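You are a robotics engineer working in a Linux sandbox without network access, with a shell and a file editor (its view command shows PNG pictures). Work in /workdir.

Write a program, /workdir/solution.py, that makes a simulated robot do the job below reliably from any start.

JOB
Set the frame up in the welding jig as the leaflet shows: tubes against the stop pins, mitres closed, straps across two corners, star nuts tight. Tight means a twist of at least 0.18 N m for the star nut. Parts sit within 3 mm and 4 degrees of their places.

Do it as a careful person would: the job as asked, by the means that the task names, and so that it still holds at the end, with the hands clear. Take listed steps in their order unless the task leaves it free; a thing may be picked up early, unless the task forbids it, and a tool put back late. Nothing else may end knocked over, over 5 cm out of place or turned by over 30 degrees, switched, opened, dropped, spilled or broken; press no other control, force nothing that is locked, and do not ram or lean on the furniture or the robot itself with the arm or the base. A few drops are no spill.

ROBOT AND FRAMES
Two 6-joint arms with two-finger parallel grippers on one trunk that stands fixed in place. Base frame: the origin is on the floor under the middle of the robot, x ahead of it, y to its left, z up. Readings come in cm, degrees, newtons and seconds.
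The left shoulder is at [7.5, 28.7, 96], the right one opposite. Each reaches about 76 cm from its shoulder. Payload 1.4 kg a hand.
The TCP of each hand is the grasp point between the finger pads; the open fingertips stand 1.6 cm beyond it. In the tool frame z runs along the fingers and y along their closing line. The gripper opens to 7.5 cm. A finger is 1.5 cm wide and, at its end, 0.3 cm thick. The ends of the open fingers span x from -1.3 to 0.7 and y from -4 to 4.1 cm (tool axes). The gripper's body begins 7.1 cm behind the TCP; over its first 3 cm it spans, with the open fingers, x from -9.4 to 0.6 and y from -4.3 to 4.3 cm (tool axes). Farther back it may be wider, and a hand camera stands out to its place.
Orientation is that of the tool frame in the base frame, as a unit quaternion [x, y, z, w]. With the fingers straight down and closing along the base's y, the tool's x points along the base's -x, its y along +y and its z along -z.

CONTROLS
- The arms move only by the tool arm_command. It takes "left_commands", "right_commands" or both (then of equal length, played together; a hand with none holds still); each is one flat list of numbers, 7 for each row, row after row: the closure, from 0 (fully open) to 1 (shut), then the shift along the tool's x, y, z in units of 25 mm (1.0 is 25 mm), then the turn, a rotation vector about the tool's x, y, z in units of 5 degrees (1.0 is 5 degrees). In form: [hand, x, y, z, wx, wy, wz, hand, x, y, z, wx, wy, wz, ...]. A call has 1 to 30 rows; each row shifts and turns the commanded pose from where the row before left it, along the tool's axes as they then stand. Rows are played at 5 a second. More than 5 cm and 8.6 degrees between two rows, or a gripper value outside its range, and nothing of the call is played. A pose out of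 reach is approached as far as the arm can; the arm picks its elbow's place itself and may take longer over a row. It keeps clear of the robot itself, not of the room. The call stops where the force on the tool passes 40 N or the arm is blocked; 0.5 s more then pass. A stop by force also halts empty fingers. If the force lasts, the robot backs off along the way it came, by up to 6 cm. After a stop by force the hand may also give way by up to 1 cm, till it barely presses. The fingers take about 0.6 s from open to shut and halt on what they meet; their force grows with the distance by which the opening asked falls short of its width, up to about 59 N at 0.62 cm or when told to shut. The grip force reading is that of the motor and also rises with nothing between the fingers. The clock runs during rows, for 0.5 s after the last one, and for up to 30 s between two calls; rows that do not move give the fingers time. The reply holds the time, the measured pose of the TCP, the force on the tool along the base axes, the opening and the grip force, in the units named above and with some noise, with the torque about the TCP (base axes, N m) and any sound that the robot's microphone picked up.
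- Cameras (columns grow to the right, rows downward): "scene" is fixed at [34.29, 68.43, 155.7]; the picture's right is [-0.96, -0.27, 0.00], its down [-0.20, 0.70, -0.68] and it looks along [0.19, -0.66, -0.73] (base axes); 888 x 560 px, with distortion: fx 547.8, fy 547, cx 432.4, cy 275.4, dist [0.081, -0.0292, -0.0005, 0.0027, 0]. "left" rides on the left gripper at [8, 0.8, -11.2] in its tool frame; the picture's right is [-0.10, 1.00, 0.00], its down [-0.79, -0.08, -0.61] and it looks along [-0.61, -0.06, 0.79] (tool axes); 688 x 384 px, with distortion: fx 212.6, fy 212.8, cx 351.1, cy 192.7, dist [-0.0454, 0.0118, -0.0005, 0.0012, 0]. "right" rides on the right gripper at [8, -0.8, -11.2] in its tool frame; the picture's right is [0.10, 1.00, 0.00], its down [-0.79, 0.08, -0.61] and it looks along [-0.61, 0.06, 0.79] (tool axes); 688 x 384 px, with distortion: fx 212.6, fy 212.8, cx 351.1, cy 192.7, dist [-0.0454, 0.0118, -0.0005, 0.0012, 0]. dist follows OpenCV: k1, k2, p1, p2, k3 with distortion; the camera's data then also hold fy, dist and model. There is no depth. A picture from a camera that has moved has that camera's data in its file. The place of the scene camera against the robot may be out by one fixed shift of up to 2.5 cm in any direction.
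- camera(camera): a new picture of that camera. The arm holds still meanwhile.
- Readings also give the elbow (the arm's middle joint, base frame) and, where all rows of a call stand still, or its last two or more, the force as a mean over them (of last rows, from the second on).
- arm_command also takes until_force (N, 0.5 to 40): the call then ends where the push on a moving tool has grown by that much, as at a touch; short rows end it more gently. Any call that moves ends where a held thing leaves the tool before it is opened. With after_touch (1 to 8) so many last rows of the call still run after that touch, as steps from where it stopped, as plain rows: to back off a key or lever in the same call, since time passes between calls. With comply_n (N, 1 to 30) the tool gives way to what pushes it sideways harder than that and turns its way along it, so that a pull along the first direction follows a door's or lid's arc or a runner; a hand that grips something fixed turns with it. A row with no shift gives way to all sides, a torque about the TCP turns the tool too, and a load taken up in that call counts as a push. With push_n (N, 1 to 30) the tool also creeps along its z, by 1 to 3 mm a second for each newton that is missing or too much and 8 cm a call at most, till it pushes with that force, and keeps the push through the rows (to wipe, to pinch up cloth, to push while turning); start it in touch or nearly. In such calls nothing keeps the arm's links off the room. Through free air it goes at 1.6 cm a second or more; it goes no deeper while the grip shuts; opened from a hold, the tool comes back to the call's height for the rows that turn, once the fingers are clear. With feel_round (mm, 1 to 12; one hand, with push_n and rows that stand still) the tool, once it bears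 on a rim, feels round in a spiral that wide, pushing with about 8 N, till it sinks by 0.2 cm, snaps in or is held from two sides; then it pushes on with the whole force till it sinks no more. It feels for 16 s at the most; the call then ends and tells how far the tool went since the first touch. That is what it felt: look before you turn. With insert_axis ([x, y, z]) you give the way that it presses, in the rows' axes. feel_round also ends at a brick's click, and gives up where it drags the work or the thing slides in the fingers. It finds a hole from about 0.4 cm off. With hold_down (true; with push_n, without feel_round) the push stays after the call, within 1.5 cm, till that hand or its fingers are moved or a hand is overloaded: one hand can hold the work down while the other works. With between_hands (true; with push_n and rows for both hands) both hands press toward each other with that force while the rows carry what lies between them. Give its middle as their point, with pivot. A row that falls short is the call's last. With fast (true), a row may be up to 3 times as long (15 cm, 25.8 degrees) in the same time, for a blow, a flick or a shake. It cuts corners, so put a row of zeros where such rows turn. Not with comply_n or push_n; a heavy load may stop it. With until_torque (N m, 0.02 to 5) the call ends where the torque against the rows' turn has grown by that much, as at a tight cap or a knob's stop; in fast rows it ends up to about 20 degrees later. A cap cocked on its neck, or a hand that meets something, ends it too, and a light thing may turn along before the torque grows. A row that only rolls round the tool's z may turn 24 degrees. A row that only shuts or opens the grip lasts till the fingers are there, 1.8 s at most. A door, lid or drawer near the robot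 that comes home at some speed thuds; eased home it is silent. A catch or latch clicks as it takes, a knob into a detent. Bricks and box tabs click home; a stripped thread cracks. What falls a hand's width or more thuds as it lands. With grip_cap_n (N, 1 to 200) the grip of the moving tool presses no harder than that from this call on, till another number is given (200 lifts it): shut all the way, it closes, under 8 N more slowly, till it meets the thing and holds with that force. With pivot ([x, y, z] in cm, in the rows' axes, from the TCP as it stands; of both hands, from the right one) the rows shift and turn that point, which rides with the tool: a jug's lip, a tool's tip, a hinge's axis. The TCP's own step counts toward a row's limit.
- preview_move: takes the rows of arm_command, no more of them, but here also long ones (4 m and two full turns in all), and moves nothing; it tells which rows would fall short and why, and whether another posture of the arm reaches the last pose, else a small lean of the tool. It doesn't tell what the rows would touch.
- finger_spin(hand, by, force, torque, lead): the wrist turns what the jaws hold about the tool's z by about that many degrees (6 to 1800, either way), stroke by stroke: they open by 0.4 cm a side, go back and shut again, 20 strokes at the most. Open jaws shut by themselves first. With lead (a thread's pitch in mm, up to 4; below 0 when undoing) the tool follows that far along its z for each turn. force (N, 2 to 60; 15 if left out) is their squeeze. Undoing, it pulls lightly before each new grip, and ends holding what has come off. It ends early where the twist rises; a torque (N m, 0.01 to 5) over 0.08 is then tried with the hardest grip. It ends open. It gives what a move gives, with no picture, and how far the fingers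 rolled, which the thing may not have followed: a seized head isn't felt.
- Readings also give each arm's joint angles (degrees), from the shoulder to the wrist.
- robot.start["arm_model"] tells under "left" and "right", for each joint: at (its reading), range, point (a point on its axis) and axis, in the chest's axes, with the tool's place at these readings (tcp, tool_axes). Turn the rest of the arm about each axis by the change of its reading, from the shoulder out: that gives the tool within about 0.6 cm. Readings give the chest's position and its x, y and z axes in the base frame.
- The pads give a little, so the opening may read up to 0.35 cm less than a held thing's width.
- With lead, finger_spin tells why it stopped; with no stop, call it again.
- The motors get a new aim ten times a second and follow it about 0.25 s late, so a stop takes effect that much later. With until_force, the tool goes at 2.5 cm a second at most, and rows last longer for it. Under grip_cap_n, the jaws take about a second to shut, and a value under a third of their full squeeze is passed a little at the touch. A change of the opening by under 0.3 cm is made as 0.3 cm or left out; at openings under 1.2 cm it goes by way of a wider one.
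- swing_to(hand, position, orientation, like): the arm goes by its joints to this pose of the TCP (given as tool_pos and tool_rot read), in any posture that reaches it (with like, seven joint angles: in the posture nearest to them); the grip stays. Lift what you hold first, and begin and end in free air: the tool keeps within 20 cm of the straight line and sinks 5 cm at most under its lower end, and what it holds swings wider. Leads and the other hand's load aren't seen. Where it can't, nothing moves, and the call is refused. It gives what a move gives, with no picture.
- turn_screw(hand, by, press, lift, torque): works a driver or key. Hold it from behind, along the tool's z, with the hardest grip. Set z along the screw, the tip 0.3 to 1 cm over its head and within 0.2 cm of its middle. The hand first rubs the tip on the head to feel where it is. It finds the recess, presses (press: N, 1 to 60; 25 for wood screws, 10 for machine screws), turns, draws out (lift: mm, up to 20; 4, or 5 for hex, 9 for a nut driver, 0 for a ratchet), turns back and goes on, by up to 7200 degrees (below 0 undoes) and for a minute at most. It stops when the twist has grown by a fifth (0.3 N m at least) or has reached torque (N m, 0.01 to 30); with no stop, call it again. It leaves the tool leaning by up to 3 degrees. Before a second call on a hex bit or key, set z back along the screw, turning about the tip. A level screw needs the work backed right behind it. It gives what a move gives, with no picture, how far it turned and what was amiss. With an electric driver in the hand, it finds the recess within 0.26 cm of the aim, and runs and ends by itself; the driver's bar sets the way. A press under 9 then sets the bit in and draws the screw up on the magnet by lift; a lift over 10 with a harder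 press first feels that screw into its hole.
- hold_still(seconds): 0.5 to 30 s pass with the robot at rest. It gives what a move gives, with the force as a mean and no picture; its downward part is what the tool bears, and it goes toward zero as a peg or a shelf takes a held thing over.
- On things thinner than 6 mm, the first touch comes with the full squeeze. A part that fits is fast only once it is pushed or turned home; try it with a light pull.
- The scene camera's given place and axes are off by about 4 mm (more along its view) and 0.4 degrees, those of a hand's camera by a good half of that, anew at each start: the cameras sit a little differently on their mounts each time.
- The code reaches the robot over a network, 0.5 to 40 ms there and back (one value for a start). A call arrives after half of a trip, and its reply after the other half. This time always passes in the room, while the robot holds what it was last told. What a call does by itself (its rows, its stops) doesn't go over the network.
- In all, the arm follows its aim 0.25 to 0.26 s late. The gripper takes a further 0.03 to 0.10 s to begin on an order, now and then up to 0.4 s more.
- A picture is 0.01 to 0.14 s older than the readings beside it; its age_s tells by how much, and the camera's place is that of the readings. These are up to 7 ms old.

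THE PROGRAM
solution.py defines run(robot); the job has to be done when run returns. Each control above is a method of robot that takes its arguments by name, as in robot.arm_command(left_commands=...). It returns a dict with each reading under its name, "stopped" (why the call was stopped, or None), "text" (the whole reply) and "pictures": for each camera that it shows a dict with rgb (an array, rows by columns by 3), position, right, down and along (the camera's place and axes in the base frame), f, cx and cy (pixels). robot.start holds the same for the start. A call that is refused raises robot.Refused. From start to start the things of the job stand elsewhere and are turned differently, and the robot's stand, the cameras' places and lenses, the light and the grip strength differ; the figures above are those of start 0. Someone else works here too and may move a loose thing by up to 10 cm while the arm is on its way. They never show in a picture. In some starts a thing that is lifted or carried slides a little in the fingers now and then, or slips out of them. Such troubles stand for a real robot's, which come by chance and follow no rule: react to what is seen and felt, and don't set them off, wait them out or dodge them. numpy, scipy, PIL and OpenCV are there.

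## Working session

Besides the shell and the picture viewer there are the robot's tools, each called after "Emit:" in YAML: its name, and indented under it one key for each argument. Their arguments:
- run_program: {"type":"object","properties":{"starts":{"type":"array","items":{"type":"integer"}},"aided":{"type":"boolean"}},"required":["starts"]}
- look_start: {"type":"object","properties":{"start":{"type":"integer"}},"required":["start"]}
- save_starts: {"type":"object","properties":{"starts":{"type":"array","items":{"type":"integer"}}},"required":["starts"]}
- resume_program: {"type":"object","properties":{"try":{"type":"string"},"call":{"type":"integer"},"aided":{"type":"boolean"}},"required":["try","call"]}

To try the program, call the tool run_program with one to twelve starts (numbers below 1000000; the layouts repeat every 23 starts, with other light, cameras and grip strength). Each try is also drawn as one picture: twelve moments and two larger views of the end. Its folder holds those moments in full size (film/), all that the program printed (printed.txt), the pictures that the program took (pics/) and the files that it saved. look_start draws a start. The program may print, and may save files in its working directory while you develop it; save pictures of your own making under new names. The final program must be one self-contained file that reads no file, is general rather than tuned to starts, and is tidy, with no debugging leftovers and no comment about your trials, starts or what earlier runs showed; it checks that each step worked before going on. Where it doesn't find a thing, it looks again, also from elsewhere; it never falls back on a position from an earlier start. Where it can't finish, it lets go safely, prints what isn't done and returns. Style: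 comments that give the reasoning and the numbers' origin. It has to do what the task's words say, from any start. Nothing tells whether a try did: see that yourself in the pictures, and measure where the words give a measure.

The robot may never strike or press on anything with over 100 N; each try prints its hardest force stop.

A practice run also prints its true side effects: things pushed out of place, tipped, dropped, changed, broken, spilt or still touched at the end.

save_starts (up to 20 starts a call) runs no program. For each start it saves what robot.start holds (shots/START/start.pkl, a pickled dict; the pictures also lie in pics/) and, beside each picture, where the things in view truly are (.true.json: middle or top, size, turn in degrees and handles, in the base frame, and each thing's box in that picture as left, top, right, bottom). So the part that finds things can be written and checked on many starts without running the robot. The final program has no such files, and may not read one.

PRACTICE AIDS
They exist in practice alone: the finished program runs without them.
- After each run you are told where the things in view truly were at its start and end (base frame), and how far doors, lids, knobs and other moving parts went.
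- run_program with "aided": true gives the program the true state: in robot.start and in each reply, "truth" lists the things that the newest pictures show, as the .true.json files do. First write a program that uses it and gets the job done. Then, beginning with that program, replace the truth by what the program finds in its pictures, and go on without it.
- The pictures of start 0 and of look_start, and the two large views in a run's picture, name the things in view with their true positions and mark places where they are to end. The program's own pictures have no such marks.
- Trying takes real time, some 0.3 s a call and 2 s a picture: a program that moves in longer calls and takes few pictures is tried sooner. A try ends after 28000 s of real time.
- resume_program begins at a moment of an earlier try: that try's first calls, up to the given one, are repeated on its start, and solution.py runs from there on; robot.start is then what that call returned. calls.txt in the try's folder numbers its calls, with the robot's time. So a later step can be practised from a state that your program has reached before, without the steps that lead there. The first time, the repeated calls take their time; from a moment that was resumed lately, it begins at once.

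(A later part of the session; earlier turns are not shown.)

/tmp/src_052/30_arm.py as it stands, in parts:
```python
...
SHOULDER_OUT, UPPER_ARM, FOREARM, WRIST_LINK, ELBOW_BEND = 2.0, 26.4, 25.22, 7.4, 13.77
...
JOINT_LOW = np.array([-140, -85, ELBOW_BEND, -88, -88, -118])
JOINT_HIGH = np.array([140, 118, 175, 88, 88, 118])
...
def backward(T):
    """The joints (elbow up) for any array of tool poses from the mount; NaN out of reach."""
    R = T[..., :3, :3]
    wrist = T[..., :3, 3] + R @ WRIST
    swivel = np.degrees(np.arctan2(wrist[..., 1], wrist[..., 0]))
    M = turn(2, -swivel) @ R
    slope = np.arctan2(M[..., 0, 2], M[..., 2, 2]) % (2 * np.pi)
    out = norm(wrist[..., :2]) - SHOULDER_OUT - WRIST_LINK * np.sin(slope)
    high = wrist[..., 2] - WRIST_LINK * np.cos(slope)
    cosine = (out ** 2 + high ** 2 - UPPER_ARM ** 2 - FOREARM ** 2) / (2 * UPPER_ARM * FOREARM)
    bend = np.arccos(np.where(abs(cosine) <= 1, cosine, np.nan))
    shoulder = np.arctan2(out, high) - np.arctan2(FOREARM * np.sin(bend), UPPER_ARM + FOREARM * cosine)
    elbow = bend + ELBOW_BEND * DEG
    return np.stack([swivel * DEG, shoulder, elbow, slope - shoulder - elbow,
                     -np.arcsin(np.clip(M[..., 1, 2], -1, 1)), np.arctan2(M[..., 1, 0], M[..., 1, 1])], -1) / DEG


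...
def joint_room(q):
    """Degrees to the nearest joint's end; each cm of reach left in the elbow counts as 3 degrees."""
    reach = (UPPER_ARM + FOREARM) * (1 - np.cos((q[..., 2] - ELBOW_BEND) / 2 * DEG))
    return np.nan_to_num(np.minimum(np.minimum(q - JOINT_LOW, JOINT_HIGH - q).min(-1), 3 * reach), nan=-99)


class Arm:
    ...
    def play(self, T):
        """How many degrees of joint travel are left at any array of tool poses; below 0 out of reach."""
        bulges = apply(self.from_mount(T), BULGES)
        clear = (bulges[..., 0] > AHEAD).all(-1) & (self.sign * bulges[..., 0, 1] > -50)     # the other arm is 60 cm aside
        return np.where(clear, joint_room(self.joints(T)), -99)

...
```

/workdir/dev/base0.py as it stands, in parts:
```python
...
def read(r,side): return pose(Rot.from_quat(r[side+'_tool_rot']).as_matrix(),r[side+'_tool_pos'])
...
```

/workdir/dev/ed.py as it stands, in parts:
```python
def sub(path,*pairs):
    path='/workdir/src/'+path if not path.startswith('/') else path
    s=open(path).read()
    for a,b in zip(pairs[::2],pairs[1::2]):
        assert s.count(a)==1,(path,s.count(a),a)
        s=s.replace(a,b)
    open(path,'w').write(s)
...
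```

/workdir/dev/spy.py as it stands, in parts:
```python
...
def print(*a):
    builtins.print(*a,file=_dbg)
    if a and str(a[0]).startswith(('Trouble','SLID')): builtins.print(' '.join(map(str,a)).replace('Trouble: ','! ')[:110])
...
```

Emit:
run_program:
  starts: [161,163,164,165]

```text
start 161: the program ran to its end; ended at 1266 s after 585 calls; force stops 0; side effects: none; picture: runs/053_start161/film.png
truly, at the start (base frame, cm): red stop pin middle [66.7, -14.1, 76.2], turned -127.0 degrees; red stop pin middle [57.0, -28.5, 76.7], turned -88.0 degrees; red stop pin middle [57.2, -33.7, 76.7], turned -88.0 degrees; red stop pin middle [57.3, -38.9, 76.7], turned -88.0 degrees; long mitred tube middle [65.0, 29.0, 75.0], turned -100.0 degrees; long mitred tube middle [56.6, 32.1, 75.0], turned -87.0 degrees; short mitred tube middle [47.5, 34.6, 75.0], turned 63.0 degrees; short mitred tube middle [37.7, 22.4, 75.0], turned -64.0 degrees; corner strap middle [41.4, -21.3, 74.5], turned 174.0 degrees; corner strap middle [49.4, -19.0, 74.5], turned -93.0 degrees; star nut middle [37.6, -34.6, 75.0], turned 10.0 degrees; star nut middle [49.3, -28.7, 75.0], turned 119.0 degrees; stop pin holder middle [57.1, -31.1, 75.2], turned -88.0 degrees
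truly, at the end (base frame, cm): red stop pin middle [53.5, 13.0, 76.8], turned -70.0 degrees; red stop pin middle [43.5, -7.0, 76.8], turned 91.0 degrees; red stop pin middle [43.5, 8.0, 76.8], turned 92.0 degrees; red stop pin middle [48.5, 13.0, 76.8], turned -28.0 degrees; long mitred tube middle [56.4, 0.5, 77.6], turned 90.0 degrees; long mitred tube middle [45.8, 0.5, 77.6], turned -90.0 degrees; short mitred tube middle [51.0, 10.7, 77.6], turned -180.0 degrees; short mitred tube middle [50.9, -9.8, 77.6], turned 0.0 degrees; corner strap middle [53.6, -7.0, 79.1], turned -135.0 degrees; corner strap middle [48.5, 8.0, 79.1], turned -135.0 degrees; star nut middle [53.5, -7.0, 80.6], turned 160.0 degrees; star nut middle [48.5, 8.0, 80.6], turned 132.0 degrees; stop pin holder middle [57.0, -31.1, 75.2], turned -89.0 degrees
  r = _umath_linalg.det(a, signature=signature)
Trouble: SVD did not converge
The frame is set up and both nuts are tight.

start 163: the program ran to its end; ended at 1320 s after 641 calls; force stops 0; side effects: none; picture: runs/053_start163/film.png
truly, at the start (base frame, cm): red stop pin middle [62.2, -0.5, 76.2], turned 4.0 degrees; red stop pin middle [59.8, -14.5, 75.2], turned 85.0 degrees; red stop pin middle [56.1, -24.8, 76.2], turned 24.0 degrees; red stop pin middle [48.8, -33.1, 76.2], turned -124.0 degrees; long mitred tube middle [60.5, 48.5, 75.0], turned -62.0 degrees; long mitred tube middle [50.6, 48.9, 75.0], turned 96.0 degrees; short mitred tube middle [39.6, 53.3, 75.0], turned -117.0 degrees; short mitred tube middle [44.9, 33.1, 75.0], turned 3.0 degrees; corner strap middle [38.0, -5.7, 74.5], turned 94.0 degrees; corner strap middle [45.2, -10.5, 74.5], turned -97.0 degrees; star nut middle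 [37.4, -24.6, 75.0], turned -89.0 degrees; star nut middle [35.4, -14.9, 75.0], turned -140.0 degrees; large gear wheel middle [47.5, -77.2, 74.8], turned -90.0 degrees
truly, at the end (base frame, cm): red stop pin middle [48.5, 28.0, 76.8], turned 56.0 degrees; red stop pin middle [38.5, 23.0, 76.8], turned 101.0 degrees; red stop pin middle [43.5, 28.0, 76.8], turned 11.0 degrees; red stop pin middle [38.5, 8.0, 76.8], turned 176.0 degrees; long mitred tube middle [51.3, 15.5, 77.6], turned 90.0 degrees; long mitred tube middle [40.8, 15.6, 77.6], turned -90.0 degrees; short mitred tube middle [46.1, 25.8, 77.6], turned 180.0 degrees; short mitred tube middle [46.0, 5.4, 77.6], turned 0.0 degrees; corner strap middle [43.5, 23.0, 79.1], turned -135.0 degrees; corner strap middle [48.4, 8.0, 79.1], turned 45.0 degrees; star nut middle [48.5, 8.0, 80.6], turned -109.0 degrees; star nut middle [43.5, 23.0, 80.6], turned 31.0 degrees; large gear wheel middle [47.5, -77.2, 74.8], turned -90.0 degrees; stop pin holder middle [52.6, -11.0, 75.2], turned -93.0 degrees
Trouble: the left arm was stopped in row 7 (left hand): the held thing left the tool; the commanded pose is now the measured one
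Trouble: the right arm was stopped in row 4 (right hand): the held thing left the tool; the commanded pose is now the measured one
The frame is set up and both nuts are tight.

start 164: the program ran to its end; ended at 1454 s after 661 calls; force stops 0; side effects: none; picture: runs/053_start164/film.png
truly, at the start (base frame, cm): red stop pin middle [67.5, 2.0, 76.2], turned -4.0 degrees; red stop pin middle [62.2, -15.6, 76.2], turned -99.0 degrees; red stop pin middle [62.4, -2.9, 76.2], turned 129.0 degrees; red stop pin middle [49.0, -32.2, 76.2], turned 79.0 degrees; long mitred tube middle [62.3, 38.4, 75.0], turned -117.0 degrees; long mitred tube middle [47.2, 41.6, 75.0], turned -105.0 degrees; short mitred tube middle [34.5, 46.0, 75.0], turned 24.0 degrees; short mitred tube middle [35.6, 32.9, 75.0], turned 67.0 degrees; corner strap middle [39.5, -12.6, 74.5], turned -112.0 degrees; corner strap middle [45.7, -14.3, 74.5], turned -83.0 degrees; star nut middle [39.5, -23.6, 75.0], turned -116.0 degrees; star nut middle [45.7, -23.0, 75.0], turned -90.0 degrees; stop pin holder middle [53.5, -18.1, 75.2], turned -90.0 degrees
truly, at the end (base frame, cm): red stop pin middle [43.5, 23.0, 76.8], turned 30.0 degrees; red stop pin middle [38.5, 18.0, 76.8], turned -51.0 degrees; red stop pin middle [48.5, 23.0, 76.8], turned 170.0 degrees; red stop pin middle [38.5, 3.0, 76.8], turned 79.0 degrees; long mitred tube middle [51.4, 10.5, 77.6], turned 90.0 degrees; long mitred tube middle [40.8, 10.6, 77.6], turned -90.0 degrees; short mitred tube middle [45.9, 0.2, 77.6], turned 0.0 degrees; short mitred tube middle [46.1, 20.8, 77.6], turned 180.0 degrees; corner strap middle [48.5, 2.9, 79.1], turned 45.0 degrees; corner strap middle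 [43.5, 18.0, 79.1], turned -135.0 degrees; star nut middle [43.5, 18.0, 80.6], turned 119.0 degrees; star nut middle [48.5, 3.0, 80.6], turned 99.0 degrees; stop pin holder middle [53.5, -18.1, 75.2], turned -90.0 degrees
Trouble: the left arm was stopped in row 9 (left hand): the held thing left the tool; the commanded pose is now the measured one
Trouble: the short tube is not where it should be
Trouble: the left arm was stopped in row 16 (left hand): the held thing left the tool; the commanded pose is now the measured one
The frame is set up and both nuts are tight.

start 165: the program ran to its end; ended at 1336 s after 642 calls; force stops 0; side effects: none; picture: runs/053_start165/film.png
truly, at the start (base frame, cm): red stop pin middle [65.0, -9.2, 76.2], turned 59.0 degrees; red stop pin middle [60.8, -17.0, 75.2], turned -94.0 degrees; red stop pin middle [60.5, -26.9, 76.2], turned -123.0 degrees; red stop pin middle [63.2, -35.3, 76.2], turned 156.0 degrees; long mitred tube middle [66.7, 42.9, 75.0], turned -113.0 degrees; long mitred tube middle [52.1, 39.3, 75.0], turned -88.0 degrees; short mitred tube middle [37.1, 41.8, 75.0], turned -109.0 degrees; short mitred tube middle [37.3, 32.0, 75.0], turned -5.0 degrees; corner strap middle [33.8, -13.8, 74.5], turned -75.0 degrees; corner strap middle [43.1, -10.9, 74.5], turned -57.0 degrees; star nut middle [37.7, -32.6, 75.0], turned -130.0 degrees; star nut middle [42.6, -20.4, 75.0], turned 94.0 degrees; stop pin holder middle [53.5, -18.1, 75.2], turned -90.0 degrees
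truly, at the end (base frame, cm): red stop pin middle [48.5, 23.0, 76.8], turned 43.0 degrees; red stop pin middle [43.5, 23.0, 76.8], turned 131.0 degrees; red stop pin middle [38.5, 3.0, 76.8], turned -107.0 degrees; red stop pin middle [38.5, 18.0, 76.8], turned -129.0 degrees; long mitred tube middle [51.3, 10.4, 77.6], turned 90.0 degrees; long mitred tube middle [40.8, 10.6, 77.6], turned -90.0 degrees; short mitred tube middle [45.9, 20.8, 77.6], turned -180.0 degrees; short mitred tube middle [46.0, 0.3, 77.6], turned 0.0 degrees; corner strap middle [43.5, 18.1, 79.1], turned 45.0 degrees; corner strap middle [48.4, 3.0, 79.1], turned 45.0 degrees; star nut middle [43.5, 18.0, 80.6], turned 32.0 degrees; star nut middle [48.5, 3.0, 80.6], turned -94.0 degrees; stop pin holder middle [53.5, -18.1, 75.2], turned -90.0 degrees
Trouble: the right arm was stopped in row 6 (right hand): the held thing left the tool; the commanded pose is now the measured one
The frame is set up and both nuts are tight.
```

```bash
cd /workdir/runs/053_start161 && ls | head; sed -n 1,3p calls.txt | cut -c1-200; python3 - <<'E'
import re
L=open('calls.txt').read().split('\n')
s=''
for i,l in enumerate(L):
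    if 'camera' in l: s+='c' if 'left' in l else 'C'
    elif 'swing' in l: s+='S'
    elif 'torque' in l: s+='T'
    else: s+='.'
for i in range(0,len(s),100): print(i,s[i:i+100])
E
```

```text
calls.txt
film
film.png
pics
printed.txt
solution.py
1 1.9 s swing_to
2 3.0 s swing_to
3 8.5 s arm_command
0 SS.CC.C.C.C.C.C.C.C....CC.C..C..C.C.C..C..C..C...C..C....C...C.C...C..C.....C...C.C....C.C......C...
100 C.C......C.C.....C...C...C....C..C.......C..C....C.C...C..C...C...C.C....C.C...C...C...C.C......C.C.
200 ......C..C....C..C.....C....C.C...C.C....C.C....C...C...C...C..C.C...C.C.C....C..C..C...C.C....CC...
300 C..C.....C..C........C....C...C..C.........CC...C.C.C...C..C..C.......C..C...C...C.C....C.C....C...C
400 ...C....................................................................C...C.......................
500 ..............................................C..C..C.C............C.C..C...C.C....SS.
```

```bash
cd /workdir/runs/053_start161 && sed -n 538,575p calls.txt | cut -c1-150
```

```text
538 1160.7 s arm_command
539 1162.1 s arm_command
540 1163.4 s arm_command
541 1164.8 s arm_command
542 1165.9 s arm_command
543 1166.8 s arm_command
544 1168.0 s arm_command
545 1174.7 s arm_command
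546 1176.4 s arm_command
547 1176.4 s camera
548 1183.2 s arm_command
549 1185.9 s arm_command
550 1186.0 s camera
551 1192.7 s arm_command
552 1196.6 s arm_command
553 1196.7 s camera
554 1201.5 s arm_command
555 1201.5 s camera
556 1203.4 s arm_command
557 1204.8 s arm_command
558 1205.7 s arm_command
559 1207.1 s arm_command
560 1208.4 s arm_command
561 1209.7 s arm_command
562 1211.1 s arm_command
563 1212.4 s arm_command
564 1213.9 s arm_command
565 1215.0 s arm_command
566 1215.9 s arm_command
567 1217.7 s arm_command
568 1217.7 s camera
569 1221.3 s arm_command
570 1221.4 s camera
571 1228.1 s arm_command
572 1230.0 s arm_command
573 1230.1 s camera
574 1236.4 s arm_command
575 1243.1 s arm_command
```

```bash
cd /workdir/dev && python3 - <<'E'
from ed import *
sub('30_arm.py','''    """The joints (elbow up) for any array of tool poses from the mount; NaN out of reach."""''','''    """The joints (elbow up) for any array of tool poses from the mount; out of reach, the stretched arm's."""''',
'''    cosine = (out ** 2 + high ** 2 - UPPER_ARM ** 2 - FOREARM ** 2) / (2 * UPPER_ARM * FOREARM)
    bend = np.arccos(np.where(abs(cosine) <= 1, cosine, np.nan))
''','''    cosine = np.clip((out ** 2 + high ** 2 - UPPER_ARM ** 2 - FOREARM ** 2) / (2 * UPPER_ARM * FOREARM), -1, 1)
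    bend = np.arccos(cosine)
''','''    return np.nan_to_num(np.minimum(np.minimum(q - JOINT_LOW, JOINT_HIGH - q).min(-1), 3 * reach), nan=-99)''',
'''    return np.minimum(np.minimum(q - JOINT_LOW, JOINT_HIGH - q).min(-1), 3 * reach)''',
'''How many degrees of joint travel are left at any array of tool poses; below 0 out of reach.''','''How many degrees of joint travel are left at any array of tool poses; none out of reach.''')
E
cd .. && dev/build.sh dev/h.py dev/j.py && cd dev && export OMP_NUM_THREADS=1 && timeout 550 python3 r5.py 048_start116 048_start121 048_start114 048_start101
```

```text
116 1 [-20.2  60. ] 14 Rp[-15,-10] Llo[-15,-4] 13
121 6 [-20.4  60.2] 14 Rp[-15,-28] Lp[-15,-28] 22
114 22 [-20.4  60.2] 16 Rp[-8,-12] Rp[-8,-12] Llo[-15,14] Rs[-15,-10] 18
101 9 [-20.6  60.2] 16 Rp[-8,-12] Llo[-15,-22] Llo[-15,-22] Lsh[-15,-4] 16
```

Emit:
run_program:
  starts: [166,167,168,169,170,171,172,173]

```text
start 166: the program ran to its end; ended at 1274 s after 639 calls; force stops 0; side effects: none; picture: runs/054_start166/film.png
truly, at the start (base frame, cm): red stop pin middle [61.4, -6.4, 76.2], turned 154.0 degrees; red stop pin middle [61.7, -13.4, 76.2], turned -83.0 degrees; red stop pin middle [60.9, -20.4, 76.2], turned 123.0 degrees; red stop pin middle [55.0, -36.9, 76.2], turned -38.0 degrees; long mitred tube middle [59.1, 36.9, 75.0], turned -117.0 degrees; long mitred tube middle [49.6, 42.1, 75.0], turned -89.0 degrees; short mitred tube middle [32.4, 49.1, 75.0], turned 58.0 degrees; short mitred tube middle [39.9, 35.4, 75.0], turned -87.0 degrees; corner strap middle [32.0, -2.9, 74.5], turned -110.0 degrees; corner strap middle [39.0, -15.1, 74.5], turned -94.0 degrees; star nut middle [46.1, -32.1, 75.0], turned -121.0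 degrees; star nut middle [44.2, -20.6, 75.0], turned -6.0 degrees; stop pin holder middle [53.5, -18.1, 75.2], turned -90.0 degrees
truly, at the end (base frame, cm): red stop pin middle [48.5, 23.0, 76.8], turned -148.0 degrees; red stop pin middle [38.5, 18.0, 76.8], turned -53.0 degrees; red stop pin middle [43.5, 23.0, 76.8], turned 78.0 degrees; red stop pin middle [38.5, 3.0, 76.8], turned -113.0 degrees; long mitred tube middle [51.4, 10.5, 77.6], turned 90.0 degrees; long mitred tube middle [40.8, 10.6, 77.6], turned -90.0 degrees; short mitred tube middle [46.1, 0.3, 77.6], turned 0.0 degrees; short mitred tube middle [46.1, 20.8, 77.6], turned 180.0 degrees; corner strap middle [43.5, 18.0, 79.1], turned 45.0 degrees; corner strap middle [48.4, 3.0, 79.1], turned -135.0 degrees; star nut middle [48.5, 3.0, 80.6], turned 54.0 degrees; star nut middle [43.5, 18.0, 80.6], turned 170.0 degrees; stop pin holder middle [53.5, -18.1, 75.2], turned -90.0 degrees
! the left arm was stopped in row 7 (left hand): the held thing left the tool; the commanded pose is now the m
! the star nut does not go in
END [639 1274s cpu54] troubles 2 undone 0 [] 407 MB

start 167: the program ran to its end; ended at 1123 s after 540 calls; force stops 0; side effects: none; picture: runs/054_start167/film.png
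truly, at the start (base frame, cm): red stop pin middle [59.5, 3.7, 75.2], turned -117.0 degrees; red stop pin middle [61.5, -0.1, 75.2], turned 83.0 degrees; red stop pin middle [65.2, -0.4, 76.2], turned -84.0 degrees; red stop pin middle [63.0, -8.8, 76.2], turned 169.0 degrees; long mitred tube middle [56.8, 51.0, 75.0], turned -101.0 degrees; long mitred tube middle [49.4, 53.4, 75.0], turned -86.0 degrees; short mitred tube middle [38.6, 56.3, 75.0], turned 25.0 degrees; short mitred tube middle [40.8, 43.2, 75.0], turned 138.0 degrees; corner strap middle [38.0, -8.1, 74.5], turned -118.0 degrees; corner strap middle [47.7, -3.4, 74.5], turned -86.0 degrees; star nut middle [32.8, -18.5, 75.0], turned -44.0 degrees; star nut middle [41.1, -16.7, 75.0], turned -98.0 degrees; stop pin holder middle [53.5, -8.1, 75.2], turned -90.0 degrees; large gear wheel middle [47.5, -72.2, 74.8], turned -90.0 degrees
truly, at the end (base frame, cm): red stop pin middle [43.5, 33.0, 76.8], turned -11.0 degrees; red stop pin middle [38.5, 28.0, 76.8], turned -22.0 degrees; red stop pin middle [48.5, 33.0, 76.8], turned -24.0 degrees; red stop pin middle [38.5, 13.0, 76.8], turned 154.0 degrees; long mitred tube middle [51.4, 20.6, 77.6], turned 90.0 degrees; long mitred tube middle [40.8, 20.4, 77.6], turned -90.0 degrees; short mitred tube middle [46.0, 10.4, 77.6], turned 0.0 degrees; short mitred tube middle [46.1, 30.7, 77.6], turned 180.0 degrees; corner strap middle [43.5, 28.0, 79.1], turned -135.0 degrees; corner strap middle [48.6, 13.0, 79.1], turned 45.0 degrees; star nut middle [43.5, 28.0, 80.6], turned -60.0 degrees; star nut middle [48.5, 13.0, 80.6], turned -95.0 degrees; stop pin holder middle [53.5, -8.1, 75.2], turned -90.0 degrees; large gear wheel middle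 [47.5, -72.2, 74.8], turned -90.0 degrees
! the fingers do not get down beside the stop pin
END [540 1123s cpu57] troubles 1 undone 0 [] 406 MB

start 168: the program ran to its end; ended at 1203 s after 569 calls; force stops 0; side effects: none; picture: runs/054_start168/film.png
truly, at the start (base frame, cm): red stop pin middle [57.5, 3.8, 76.2], turned -141.0 degrees; red stop pin middle [70.5, -4.0, 76.2], turned -48.0 degrees; red stop pin middle [53.8, -9.5, 76.2], turned -91.0 degrees; red stop pin middle [51.9, -20.3, 76.2], turned -54.0 degrees; long mitred tube middle [63.3, 48.2, 75.0], turned -69.0 degrees; long mitred tube middle [52.7, 52.8, 75.0], turned -90.0 degrees; short mitred tube middle [40.4, 57.4, 75.0], turned -123.0 degrees; short mitred tube middle [35.8, 43.5, 75.0], turned 27.0 degrees; corner strap middle [43.9, 0.0, 74.5], turned 58.0 degrees; corner strap middle [51.3, 1.8, 74.5], turned -90.0 degrees; star nut middle [43.7, -23.2, 75.0], turned -139.0 degrees; star nut middle [45.4, -16.2, 75.0], turned -47.0 degrees
truly, at the end (base frame, cm): red stop pin middle [53.5, 33.0, 76.8], turned -145.0 degrees; red stop pin middle [43.5, 28.0, 76.8], turned -48.0 degrees; red stop pin middle [43.5, 13.0, 76.8], turned -61.0 degrees; red stop pin middle [48.5, 33.0, 76.8], turned -10.0 degrees; long mitred tube middle [56.1, 20.5, 77.6], turned 90.0 degrees; long mitred tube middle [45.9, 20.5, 77.6], turned -90.0 degrees; short mitred tube middle [51.0, 30.8, 77.6], turned -179.0 degrees; short mitred tube middle [51.0, 10.3, 77.6], turned 0.0 degrees; corner strap middle [48.4, 28.0, 79.1], turned -135.0 degrees; corner strap middle [53.4, 13.0, 79.1], turned 45.0 degrees; star nut middle [48.5, 28.0, 80.6], turned -14.0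 degrees; star nut middle [53.5, 13.0, 80.6], turned 138.0 degrees; large gear wheel middle [52.5, -72.2, 74.8], turned -90.0 degrees
END [569 1203s cpu53] troubles 0 undone 0 [] 407 MB

start 169: the program ran to its end; ended at 1196 s after 551 calls; force stops 0; side effects: none; picture: runs/054_start169/film.png
truly, at the start (base frame, cm): red stop pin middle [53.4, -12.8, 75.2], turned 174.0 degrees; red stop pin middle [52.3, -17.8, 75.2], turned -65.0 degrees; red stop pin middle [69.4, -27.1, 76.2], turned -146.0 degrees; red stop pin middle [65.8, -37.8, 76.2], turned 124.0 degrees; long mitred tube middle [63.1, 32.3, 75.0], turned -93.0 degrees; long mitred tube middle [57.6, 38.2, 75.0], turned -95.0 degrees; short mitred tube middle [42.4, 50.5, 75.0], turned -107.0 degrees; short mitred tube middle [40.5, 23.5, 75.0], turned -164.0 degrees; corner strap middle [37.5, -13.3, 74.5], turned -31.0 degrees; corner strap middle [47.9, -13.4, 74.5], turned -85.0 degrees; star nut middle [40.3, -22.0, 75.0], turned 78.0 degrees; star nut middle [51.5, -29.3, 75.0], turned 121.0 degrees
truly, at the end (base frame, cm): red stop pin middle [53.5, 18.0, 76.8], turned -85.0 degrees; red stop pin middle [48.5, 18.0, 76.8], turned 124.0 degrees; red stop pin middle [43.5, -2.0, 76.8], turned -146.0 degrees; red stop pin middle [43.5, 13.0, 76.8], turned 139.0 degrees; long mitred tube middle [56.3, 5.6, 77.6], turned 90.0 degrees; long mitred tube middle [45.8, 5.4, 77.6], turned -90.0 degrees; short mitred tube middle [51.0, -4.8, 77.6], turned 0.0 degrees; short mitred tube middle [51.2, 15.8, 77.6], turned -179.0 degrees; corner strap middle [48.4, 13.0, 79.1], turned 45.0 degrees; corner strap middle [53.5, -1.9, 79.1], turned -135.0 degrees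; star nut middle [48.5, 13.0, 80.6], turned -74.0 degrees; star nut middle [53.5, -2.0, 80.6], turned 7.0 degrees
END [551 1196s cpu53] troubles 0 undone 0 [] 407 MB

start 170: the program ran to its end; ended at 1123 s after 541 calls; force stops 0; side effects: none; picture: runs/054_start170/film.png
truly, at the start (base frame, cm): red stop pin middle [63.3, 11.2, 76.2], turned -65.0 degrees; red stop pin middle [53.5, -5.5, 76.7], turned -90.0 degrees; red stop pin middle [45.7, -15.6, 76.2], turned -108.0 degrees; red stop pin middle [69.4, -15.9, 76.2], turned -55.0 degrees; long mitred tube middle [66.2, 49.6, 75.0], turned -81.0 degrees; long mitred tube middle [54.5, 54.3, 75.0], turned -74.0 degrees; short mitred tube middle [42.6, 56.4, 75.0], turned -108.0 degrees; short mitred tube middle [43.3, 38.4, 75.0], turned -166.0 degrees; corner strap middle [37.2, -5.4, 74.5], turned -118.0 degrees; corner strap middle [44.9, -0.2, 74.5], turned -91.0 degrees; star nut middle [46.4, -9.5, 75.0], turned 29.0 degrees; star nut middle [44.4, -27.1, 75.0], turned 49.0 degrees; large gear wheel middle [47.5, -72.2, 74.8], turned -90.0 degrees
truly, at the end (base frame, cm): red stop pin middle [43.5, 33.0, 76.8], turned -35.0 degrees; red stop pin middle [48.5, 33.0, 76.8], turned -48.0 degrees; red stop pin middle [38.5, 13.0, 76.8], turned 58.0 degrees; red stop pin middle [38.5, 28.0, 76.8], turned -56.0 degrees; long mitred tube middle [51.4, 20.5, 77.6], turned 90.0 degrees; long mitred tube middle [40.8, 20.5, 77.6], turned -90.0 degrees; short mitred tube middle [46.0, 30.8, 77.6], turned -180.0 degrees; short mitred tube middle [45.9, 10.2, 77.6], turned 0.0 degrees; corner strap middle [43.5, 28.1, 79.1], turned 45.0 degrees; corner strap middle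 [48.6, 13.0, 79.1], turned 45.0 degrees; star nut middle [43.5, 28.0, 80.6], turned -8.0 degrees; star nut middle [48.5, 13.0, 80.6], turned 90.0 degrees; large gear wheel middle [47.5, -72.2, 74.8], turned -90.0 degrees
END [541 1123s cpu51] troubles 0 undone 0 [] 407 MB

start 171: the program ran to its end; ended at 1424 s after 675 calls; force stops 0; side effects: none; picture: runs/054_start171/film.png
truly, at the start (base frame, cm): red stop pin middle [54.0, -5.9, 76.2], turned -158.0 degrees; red stop pin middle [62.2, -11.7, 76.2], turned 108.0 degrees; red stop pin middle [47.0, -13.9, 76.2], turned -56.0 degrees; red stop pin middle [68.6, -20.1, 76.2], turned -103.0 degrees; long mitred tube middle [67.4, 38.9, 75.0], turned 77.0 degrees; long mitred tube middle [57.4, 41.5, 75.0], turned -106.0 degrees; short mitred tube middle [48.0, 46.2, 75.0], turned 77.0 degrees; short mitred tube middle [34.7, 31.6, 75.0], turned -2.0 degrees; corner strap middle [38.0, -19.5, 74.5], turned -145.0 degrees; corner strap middle [35.0, -3.7, 74.5], turned -86.0 degrees; star nut middle [37.3, -33.0, 75.0], turned 53.0 degrees; star nut middle [44.8, -33.4, 75.0], turned -165.0 degrees; stop pin holder middle [53.5, -18.1, 75.2], turned -90.0 degrees
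truly, at the end (base frame, cm): red stop pin middle [38.5, 3.0, 76.8], turned 56.0 degrees; red stop pin middle [38.5, 18.0, 76.8], turned 138.0 degrees; red stop pin middle [43.5, 23.0, 76.8], turned -106.0 degrees; red stop pin middle [48.5, 23.0, 76.8], turned -104.0 degrees; long mitred tube middle [51.3, 10.4, 77.6], turned 90.0 degrees; long mitred tube middle [40.8, 10.4, 77.6], turned -90.0 degrees; short mitred tube middle [46.0, 20.7, 77.6], turned 180.0 degrees; short mitred tube middle [45.9, 0.3, 77.6], turned 0.0 degrees; corner strap middle [43.6, 18.0, 79.1], turned 45.0 degrees; corner strap middle [48.4, 3.0, 79.1], turned -135.0 degrees; star nut middle [43.5, 18.0, 80.6], turned 74.0 degrees; star nut middle [48.5, 3.0, 80.6], turned 153.0 degrees; stop pin holder middle [53.5, -18.1, 75.2], turned -90.0 degrees
! the stop pin is not where it should be
! the left arm was stopped in row 5 (left hand): the held thing left the tool; the commanded pose is now the m
! the fingers do not get down beside the short tube
TOPPLE [330 606s cpu54]
TOPPLE [356 667s cpu60]
END [675 1424s cpu76] troubles 3 undone 0 [] 407 MB

start 172: the program ran to its end; ended at 1000 s after 467 calls; force stops 0; side effects: none; picture: runs/054_start172/film.png
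truly, at the start (base frame, cm): red stop pin middle [59.4, 9.4, 76.2], turned 171.0 degrees; red stop pin middle [62.9, 0.2, 76.2], turned -164.0 degrees; red stop pin middle [48.5, -5.7, 76.7], turned -90.0 degrees; red stop pin middle [58.2, -7.8, 76.2], turned -78.0 degrees; long mitred tube middle [59.6, 54.1, 75.0], turned 155.0 degrees; long mitred tube middle [45.4, 52.0, 75.0], turned -92.0 degrees; short mitred tube middle [30.9, 61.6, 75.0], turned 170.0 degrees; short mitred tube middle [35.6, 48.6, 75.0], turned -62.0 degrees; corner strap middle [30.0, 8.2, 74.5], turned 27.0 degrees; corner strap middle [40.9, 0.0, 74.5], turned -99.0 degrees; star nut middle [28.9, -6.3, 75.0], turned -148.0 degrees; star nut middle [42.0, -10.7, 75.0], turned 4.0 degrees; large gear wheel middle [42.5, -67.2, 74.8], turned -90.0 degrees; long gear shaft middle [51.5, -67.8, 78.3], turned -90.0 degrees
truly, at the end (base frame, cm): red stop pin middle [38.5, 38.0, 76.8], turned -174.0 degrees; red stop pin middle [33.5, 33.0, 76.8], turned -103.0 degrees; red stop pin middle [43.5, 38.0, 76.8], turned -120.0 degrees; red stop pin middle [33.5, 18.0, 76.8], turned -108.0 degrees; long mitred tube middle [46.3, 25.5, 77.6], turned 90.0 degrees; long mitred tube middle [35.8, 25.5, 77.6], turned -90.0 degrees; short mitred tube middle [41.1, 15.3, 77.6], turned 0.0 degrees; short mitred tube middle [41.0, 35.8, 77.6], turned -180.0 degrees; corner strap middle [43.5, 18.0, 79.1], turned 45.0 degrees; corner strap middle [38.6, 32.9, 79.1], turned 45.0 degrees; star nut middle [38.5, 33.0, 80.6], turned 132.0 degrees; star nut middle [43.5, 18.0, 80.6], turned 169.0 degrees; large gear wheel middle [42.5, -67.2, 74.8], turned -90.0 degrees; long gear shaft middle [51.5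, -67.8, 78.3], turned -90.0 degrees
END [467 1000s cpu40] troubles 0 undone 0 [] 408 MB

start 173: the program ran to its end; ended at 1001 s after 472 calls; force stops 0; side effects: none; picture: runs/054_start173/film.png
truly, at the start (base frame, cm): red stop pin middle [59.0, 0.5, 76.2], turned 118.0 degrees; red stop pin middle [63.3, -5.4, 76.2], turned -112.0 degrees; red stop pin middle [63.0, -11.2, 76.2], turned 98.0 degrees; red stop pin middle [66.2, -23.8, 76.2], turned 144.0 degrees; long mitred tube middle [65.0, 35.1, 75.0], turned -70.0 degrees; long mitred tube middle [53.0, 40.2, 75.0], turned -95.0 degrees; short mitred tube middle [38.7, 45.5, 75.0], turned 15.0 degrees; short mitred tube middle [39.2, 34.7, 75.0], turned -77.0 degrees; corner strap middle [31.6, -10.9, 74.5], turned -71.0 degrees; corner strap middle [38.2, -9.8, 74.5], turned -96.0 degrees; star nut middle [46.1, -7.7, 75.0], turned -19.0 degrees; star nut middle [35.4, -20.9, 75.0], turned -72.0 degrees; stop pin holder middle [53.5, -18.1, 75.2], turned -90.0 degrees
truly, at the end (base frame, cm): red stop pin middle [48.5, 23.0, 76.8], turned 161.0 degrees; red stop pin middle [43.5, 23.0, 76.8], turned -67.0 degrees; red stop pin middle [38.5, 18.0, 76.8], turned 113.0 degrees; red stop pin middle [38.5, 3.0, 76.8], turned 144.0 degrees; long mitred tube middle [51.3, 10.4, 77.6], turned 90.0 degrees; long mitred tube middle [40.8, 10.6, 77.6], turned -90.0 degrees; short mitred tube middle [46.0, 0.3, 77.6], turned 0.0 degrees; short mitred tube middle [46.1, 20.7, 77.6], turned 180.0 degrees; corner strap middle [43.5, 18.0, 79.1], turned 45.0 degrees; corner strap middle [48.5, 3.0, 79.1], turned -135.0 degrees; star nut middle [48.5, 3.0, 80.6], turned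 -38.0 degrees; star nut middle [43.5, 18.0, 80.6], turned -39.0 degrees; stop pin holder middle [53.5, -18.1, 75.2], turned -90.0 degrees
END [472 1001s cpu43] troubles 0 undone 0 [] 407 MB
```

```bash
cd /workdir/runs && grep -v "review" 054_start166/dbg.txt | cut -c1-190 | grep -B42 -A22 "does not go in" | awk '!/miss \[/' | sed -n '1,16p;36,66p'; echo; grep -v "review" 054_start167/dbg.txt | cut -c1-200 | grep -B7 -A9 "Trouble: the fingers"; echo;  grep -v "review" 054_start171/dbg.txt | cut -c1-200 | grep -B12 -A9 "Trouble: the fingers"
```

```text
   lifted [ 0.01  0.09 -0.13 -0.22  0.35  0.06]
   inspect [ 0.12 -0.02 -0.02 -0.03  0.04 -0.01] 0.54 0.51 52 3.65
   inspect [ 0.12  0.01  0.01  0.02  0.04 -0.  ] 0.53 0.49 51 3.65
   [394] above tip [-0.01 -0.01  1.13] rot [-0.15  0.11  0.14] F [0.6 2.3 0.2] M [-0.06  0.01  0.  ] open 3.65 
   [395] peck tip [ 0.04 -0.1   0.27] rot [-0.17 -0.04 -0.06] F [-1.6 -4.1 -1.3] M [ 0.13  0.01 -0.02] open 3.65 
   [396] seat tip [ 0.06 -0.08  0.32] rot [-0.07 -0.2  -0.16] F [-0.5 -0.8  0.4] M [-0.06  0.09 -0.01] open 3.65 
   [397] seen tip [ 0.   -0.02  0.31] rot [ 0.02 -0.17 -0.1 ] F [-0.5 -0.8  0.4] M [-0.06  0.09 -0.01] open 3.65 
   inspect [ 0.12  0.01 -0.   -0.    0.05  0.02] 0.5 0.49 52 3.65
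   [403] above tip [ 0.02 -0.02  1.42] rot [ 0.11  0.02 -0.12] F [ 0.5  0.6 -1. ] M [-0.01  0.    0.06] open 3.65 
   [404] peck tip [-0.01 -0.03  0.63] rot [-0.08  0.01  0.12] F [-1.1 -2.3 -0.9] M [-0.02  0.03  0.  ] open 3.65 
   [405] rub tip [-0.08  0.01  0.31] rot [-0.23  0.15  0.08] F [1.7 5.3 1.2] M [-0.11  0.2  -0.04] open 3.65 
   [406] seat tip [-0.02 -0.06  0.28] rot [-0.46 -0.18  0.07] F [-1.7 -3.9 -1.4] M [ 0.09 -0.02 -0.02] open 3.65 
   [407] seen tip [-0.02 -0.02  0.32] rot [-0.37 -0.23  0.06] F [-1.7 -3.9 -1.4] M [ 0.09 -0.02 -0.02] open 3.65 
   inspect [0.13 0.01 0.02 0.01 0.01 0.03] 0.51 0.5 52 3.65
   [412] above tip [0.03 0.03 1.42] rot [ 0.06 -0.17  0.02] F [-0.1 -1.7  0.5] M [ 0.02 -0.02  0.  ] open 3.65 
   [413] peck tip [0.01 0.12 0.72] rot [ 0.1  -0.26 -0.06] F [-1.  -4.1  0.2] M [ 0.01  0.02 -0.01] open 3.65 
   [441] seen tip [ 0.02 -0.01  0.3 ] rot [-0.37 -1.04 -0.14] F [ 0.2 -1.2 -0.7] M [ 0.18 -0.22  0.03] open 3.65 
   inspect [ 0.12  0.01  0.   -0.    0.04  0.02] 0.5 0.48 52 3.65
   [445] above tip [-0.   -0.23  1.3 ] rot [0.1  0.03 0.16] F [ 0.7  3.2 -0.3] M [-0.02 -0.02  0.01] open 3.65 
   [446] peck tip [ 0.13 -0.1   0.45] rot [ 0.55 -0.26  0.12] F [ 1.1  7.  -0.8] M [-0.54 -0.16 -0.04] open 3.65 
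   [447] seat tip [ 0.06 -0.02  0.35] rot [ 0.16 -0.07 -0.07] F [ 0.   1.5 -0.7] M [ 0.05 -0.08  0.  ] open 3.65 
   [448] seen tip [-0.  -0.   0.3] rot [ 0.12 -0.   -0.02] F [ 0.   1.5 -0.7] M [ 0.05 -0.08  0.  ] open 3.65 
   inspect [ 0.11  0.01 -0.   -0.    0.04  0.02] 0.53 0.51 52 3.65
Trouble: the star nut does not go in
RECOVER [450 744s cpu49]
   inspect [ 0.09 -0.   -0.01 -0.    0.01 -0.03] 0.49 0.47 53 3.65
   [457] low tip [-0.06 -0.18  0.34] rot [-0.32  0.19  0.04] F [-0.9 -2.2  1.1] M [ 0.01 -0.02  0.01] open 3.65 
   [458] seat tip [0.1  0.27 0.3 ] rot [ 0.41 -0.39  0.18] F [ 0.4 -2.1  0.6] M [-0.01 -0.01  0.01] open 3.65 
   [459] seat tip [0.22 0.27 0.29] rot [ 0.4  -0.66  0.21] F [ 0.1 -1.2  2.2] M [0.02 0.03 0.  ] open 3.65 
   sight star nut [ 0.05 -0.09  0.   -0.   -0.    0.86] 0.0 0.58 0.55 60
   picked out; missing [] [472 788s cpu51]
LEG [472 788s cpu51] L star nut p0 t0 [-13.17  -5.83   1.05] lean0 j17 r1.0 [-2.5   7.5   7.38] lean0 j24 r1.4 left star nut
   sight star nut [ 0.07  0.09  0.   -0.    0.    0.46] 0.01 0.55 0.51 60
   at grip [ 0.04  0.05 -0.06 -0.04  0.06  0.01]
   gripped [ 0.02 -0.02 -0.04 -0.07 -0.08 -0.03] 3.65 54.8
   lifted [-0.13  0.07 -0.04 -0.03 -0.04 -0.29]
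   inspect [-0.11 -0.01 -0.02 -0.06  0.3  -0.06] 0.57 0.49 53 3.65
   inspect [-0.13 -0.01 -0.   -0.    0.39  0.02] 0.58 0.52 53 3.65
   [485] above tip [ 0.04 -0.02  1.31] rot [-0.03 -0.    0.02] F [-0.9  0.2 -0.5] M [ 0.06 -0.01 -0.01] open 3.65 
   [486] peck tip [-0.03 -0.06  0.12] rot [-0.   -0.04  0.01] F [ 2.   0.4 -1.5] M [-0.03  0.06 -0.03] open 3.65 
   [487] seat tip [-0.03  0.01  0.08] rot [-0.1   0.06 -0.14] F [-2.2  0.   1.1] M [ 0.02 -0.01  0.02] open 3.65 
   [488] seen tip [-0.06 -0.03  0.08] rot [-0.16  0.11 -0.17] F [-2.2  0.   1.1] M [ 0.02 -0.01  0.02] open 3.65 
   sight star nut [ 0.07  0.04 -0.   -0.    0.    1.58] -0.0 0.59 0.55 60
TIGHTEN [492 819s cpu51]
   stroke left 168.0 0.0
   nut [-2.51  7.51  7.41] 0.79 0.6

   inspect [-0.08  0.02  0.02  0.09  0.53  0.13] 0.47 0.39 51 2.41
   [135] low tip [-0.1   0.03  0.26] rot [ 0.16  0.12 -0.09] F [ 1.  -0.7 -2. ] M [ 0.02  0.   -0.01] open 2.41 
   [136] seat tip [-0.04 -0.04  0.1 ] rot [-0.06 -0.07 -0.19] F [-0.5  0.4 -1.7] M [ 0.   -0.06  0.02] open 2.41 
   sight stop pin [-0.05  0.03 -0.    0.   -0.   -1.41] -0.06 0.69 0.53 84
LEG [140 293s cpu42] L stop pin p-40 t0 [-15.   -28.5    1.24] lean50 j19 r2.2 [-2.5 12.5  3.8] lean40 j25 r1.4 stop pin at (-2.5, 12.5)
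   sight stop pin [-0.02 -0.06 -0.   -0.    0.    0.59] -0.0 0.77 0.69 59
   at grip [ 0.35 -0.41  4.   -1.62 -1.06  0.39]
Trouble: the fingers do not get down beside the stop pin
RECOVER [155 312s cpu42]
   picked out; missing [] [166 340s cpu43]
LEG [166 340s cpu43] L stop pin p60 t0 [-14.77 -28.52   1.24] lean30 j18 r2.2 [-2.5 12.5  3.8] lean60 j21 r1.4 stop pin at (-2.5, 12.5)
   sight stop pin [-0.14  0.01 -0.   -0.    0.   -0.95] -0.05 0.68 0.75 82
   at grip [-0.01  0.06 -0.02  0.49  0.11 -0.29]
   gripped [-0.01  0.06 -0.02  0.49  0.21 -0.26] 2.4 50.6
   lifted [ 0.08 -0.22 -0.02 -0.32 -0.21  0.12]
   inspect [ 0.02 -0.01  0.02  0.03  0.09 -0.04] 0.56 0.55 53 2.4
   inspect [ 0.02 -0.01  0.01  0.02  0.11 -0.03] 0.51 0.46 53 2.4

   at grip [-0.07  0.01  0.04  0.06  0.18  0.12]
   gripped [-0.07  0.01  0.04  0.06  0.18  0.12] 1.96 55.6
   lifted [ 0.05  0.06 -0.02 -0.15 -0.21  0.09]
   inspect [ 0.05 -0.   -0.02 -0.   -0.72  0.03] 0.63 0.47 24 1.96
Trouble: the left arm was stopped in row 5 (left hand): the held thing left the tool; the commanded pose is now the measured one
RECOVER [290 512s cpu45]
   found short tube [-8.4  16.71  1.  ] [0.14 0.99 0.  ] 0.97
   picked out; missing [] [302 544s cpu49]
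   FOUND short tube [-8.4  16.71  1.  ] [ 0. -1.  0.] 0.97 
LEG [302 544s cpu51] L short tube p0 t26 [-8.4  16.71  1.  ] lean64 j15 r1.4 [-14.9 -16.5   1. ] lean0 j20 r1.0 None
   sight short tube [ 0.02  0.23  0.   -0.    0.   -0.27] 0.01 0.97 0.97 27
   at grip [ 0.07 -0.19  1.63 -1.88  2.41  1.98]
Trouble: the fingers do not get down beside the short tube
RECOVER [309 564s cpu51]
   picked out; missing [] [320 589s cpu52]
LEG [320 589s cpu53] L short tube p0 t90 [-8.28 17.83  1.  ] lean0 j55 r0.6 [ -8.9 -22.5   1. ] lean60 j28 r1.0 None
   sight short tube [ 0.06  0.02  0.   -0.   -0.    0.02] 0.01 0.92 0.62 44
   at grip [-0.08 -0.01 -0.07 -0.14  0.29 -0.16]
   gripped [-0.08  0.01 -0.06 -0.05  0.29 -0.17] 1.96 55.2
   lifted [ 0.01  0.01  0.04 -0.12 -0.31 -0.01]
   inspect [-0.03 -0.   -0.01 -0.    0.29 -0.01] 0.78 0.99 17 1.96
TOPPLE [330 606s cpu54]
```

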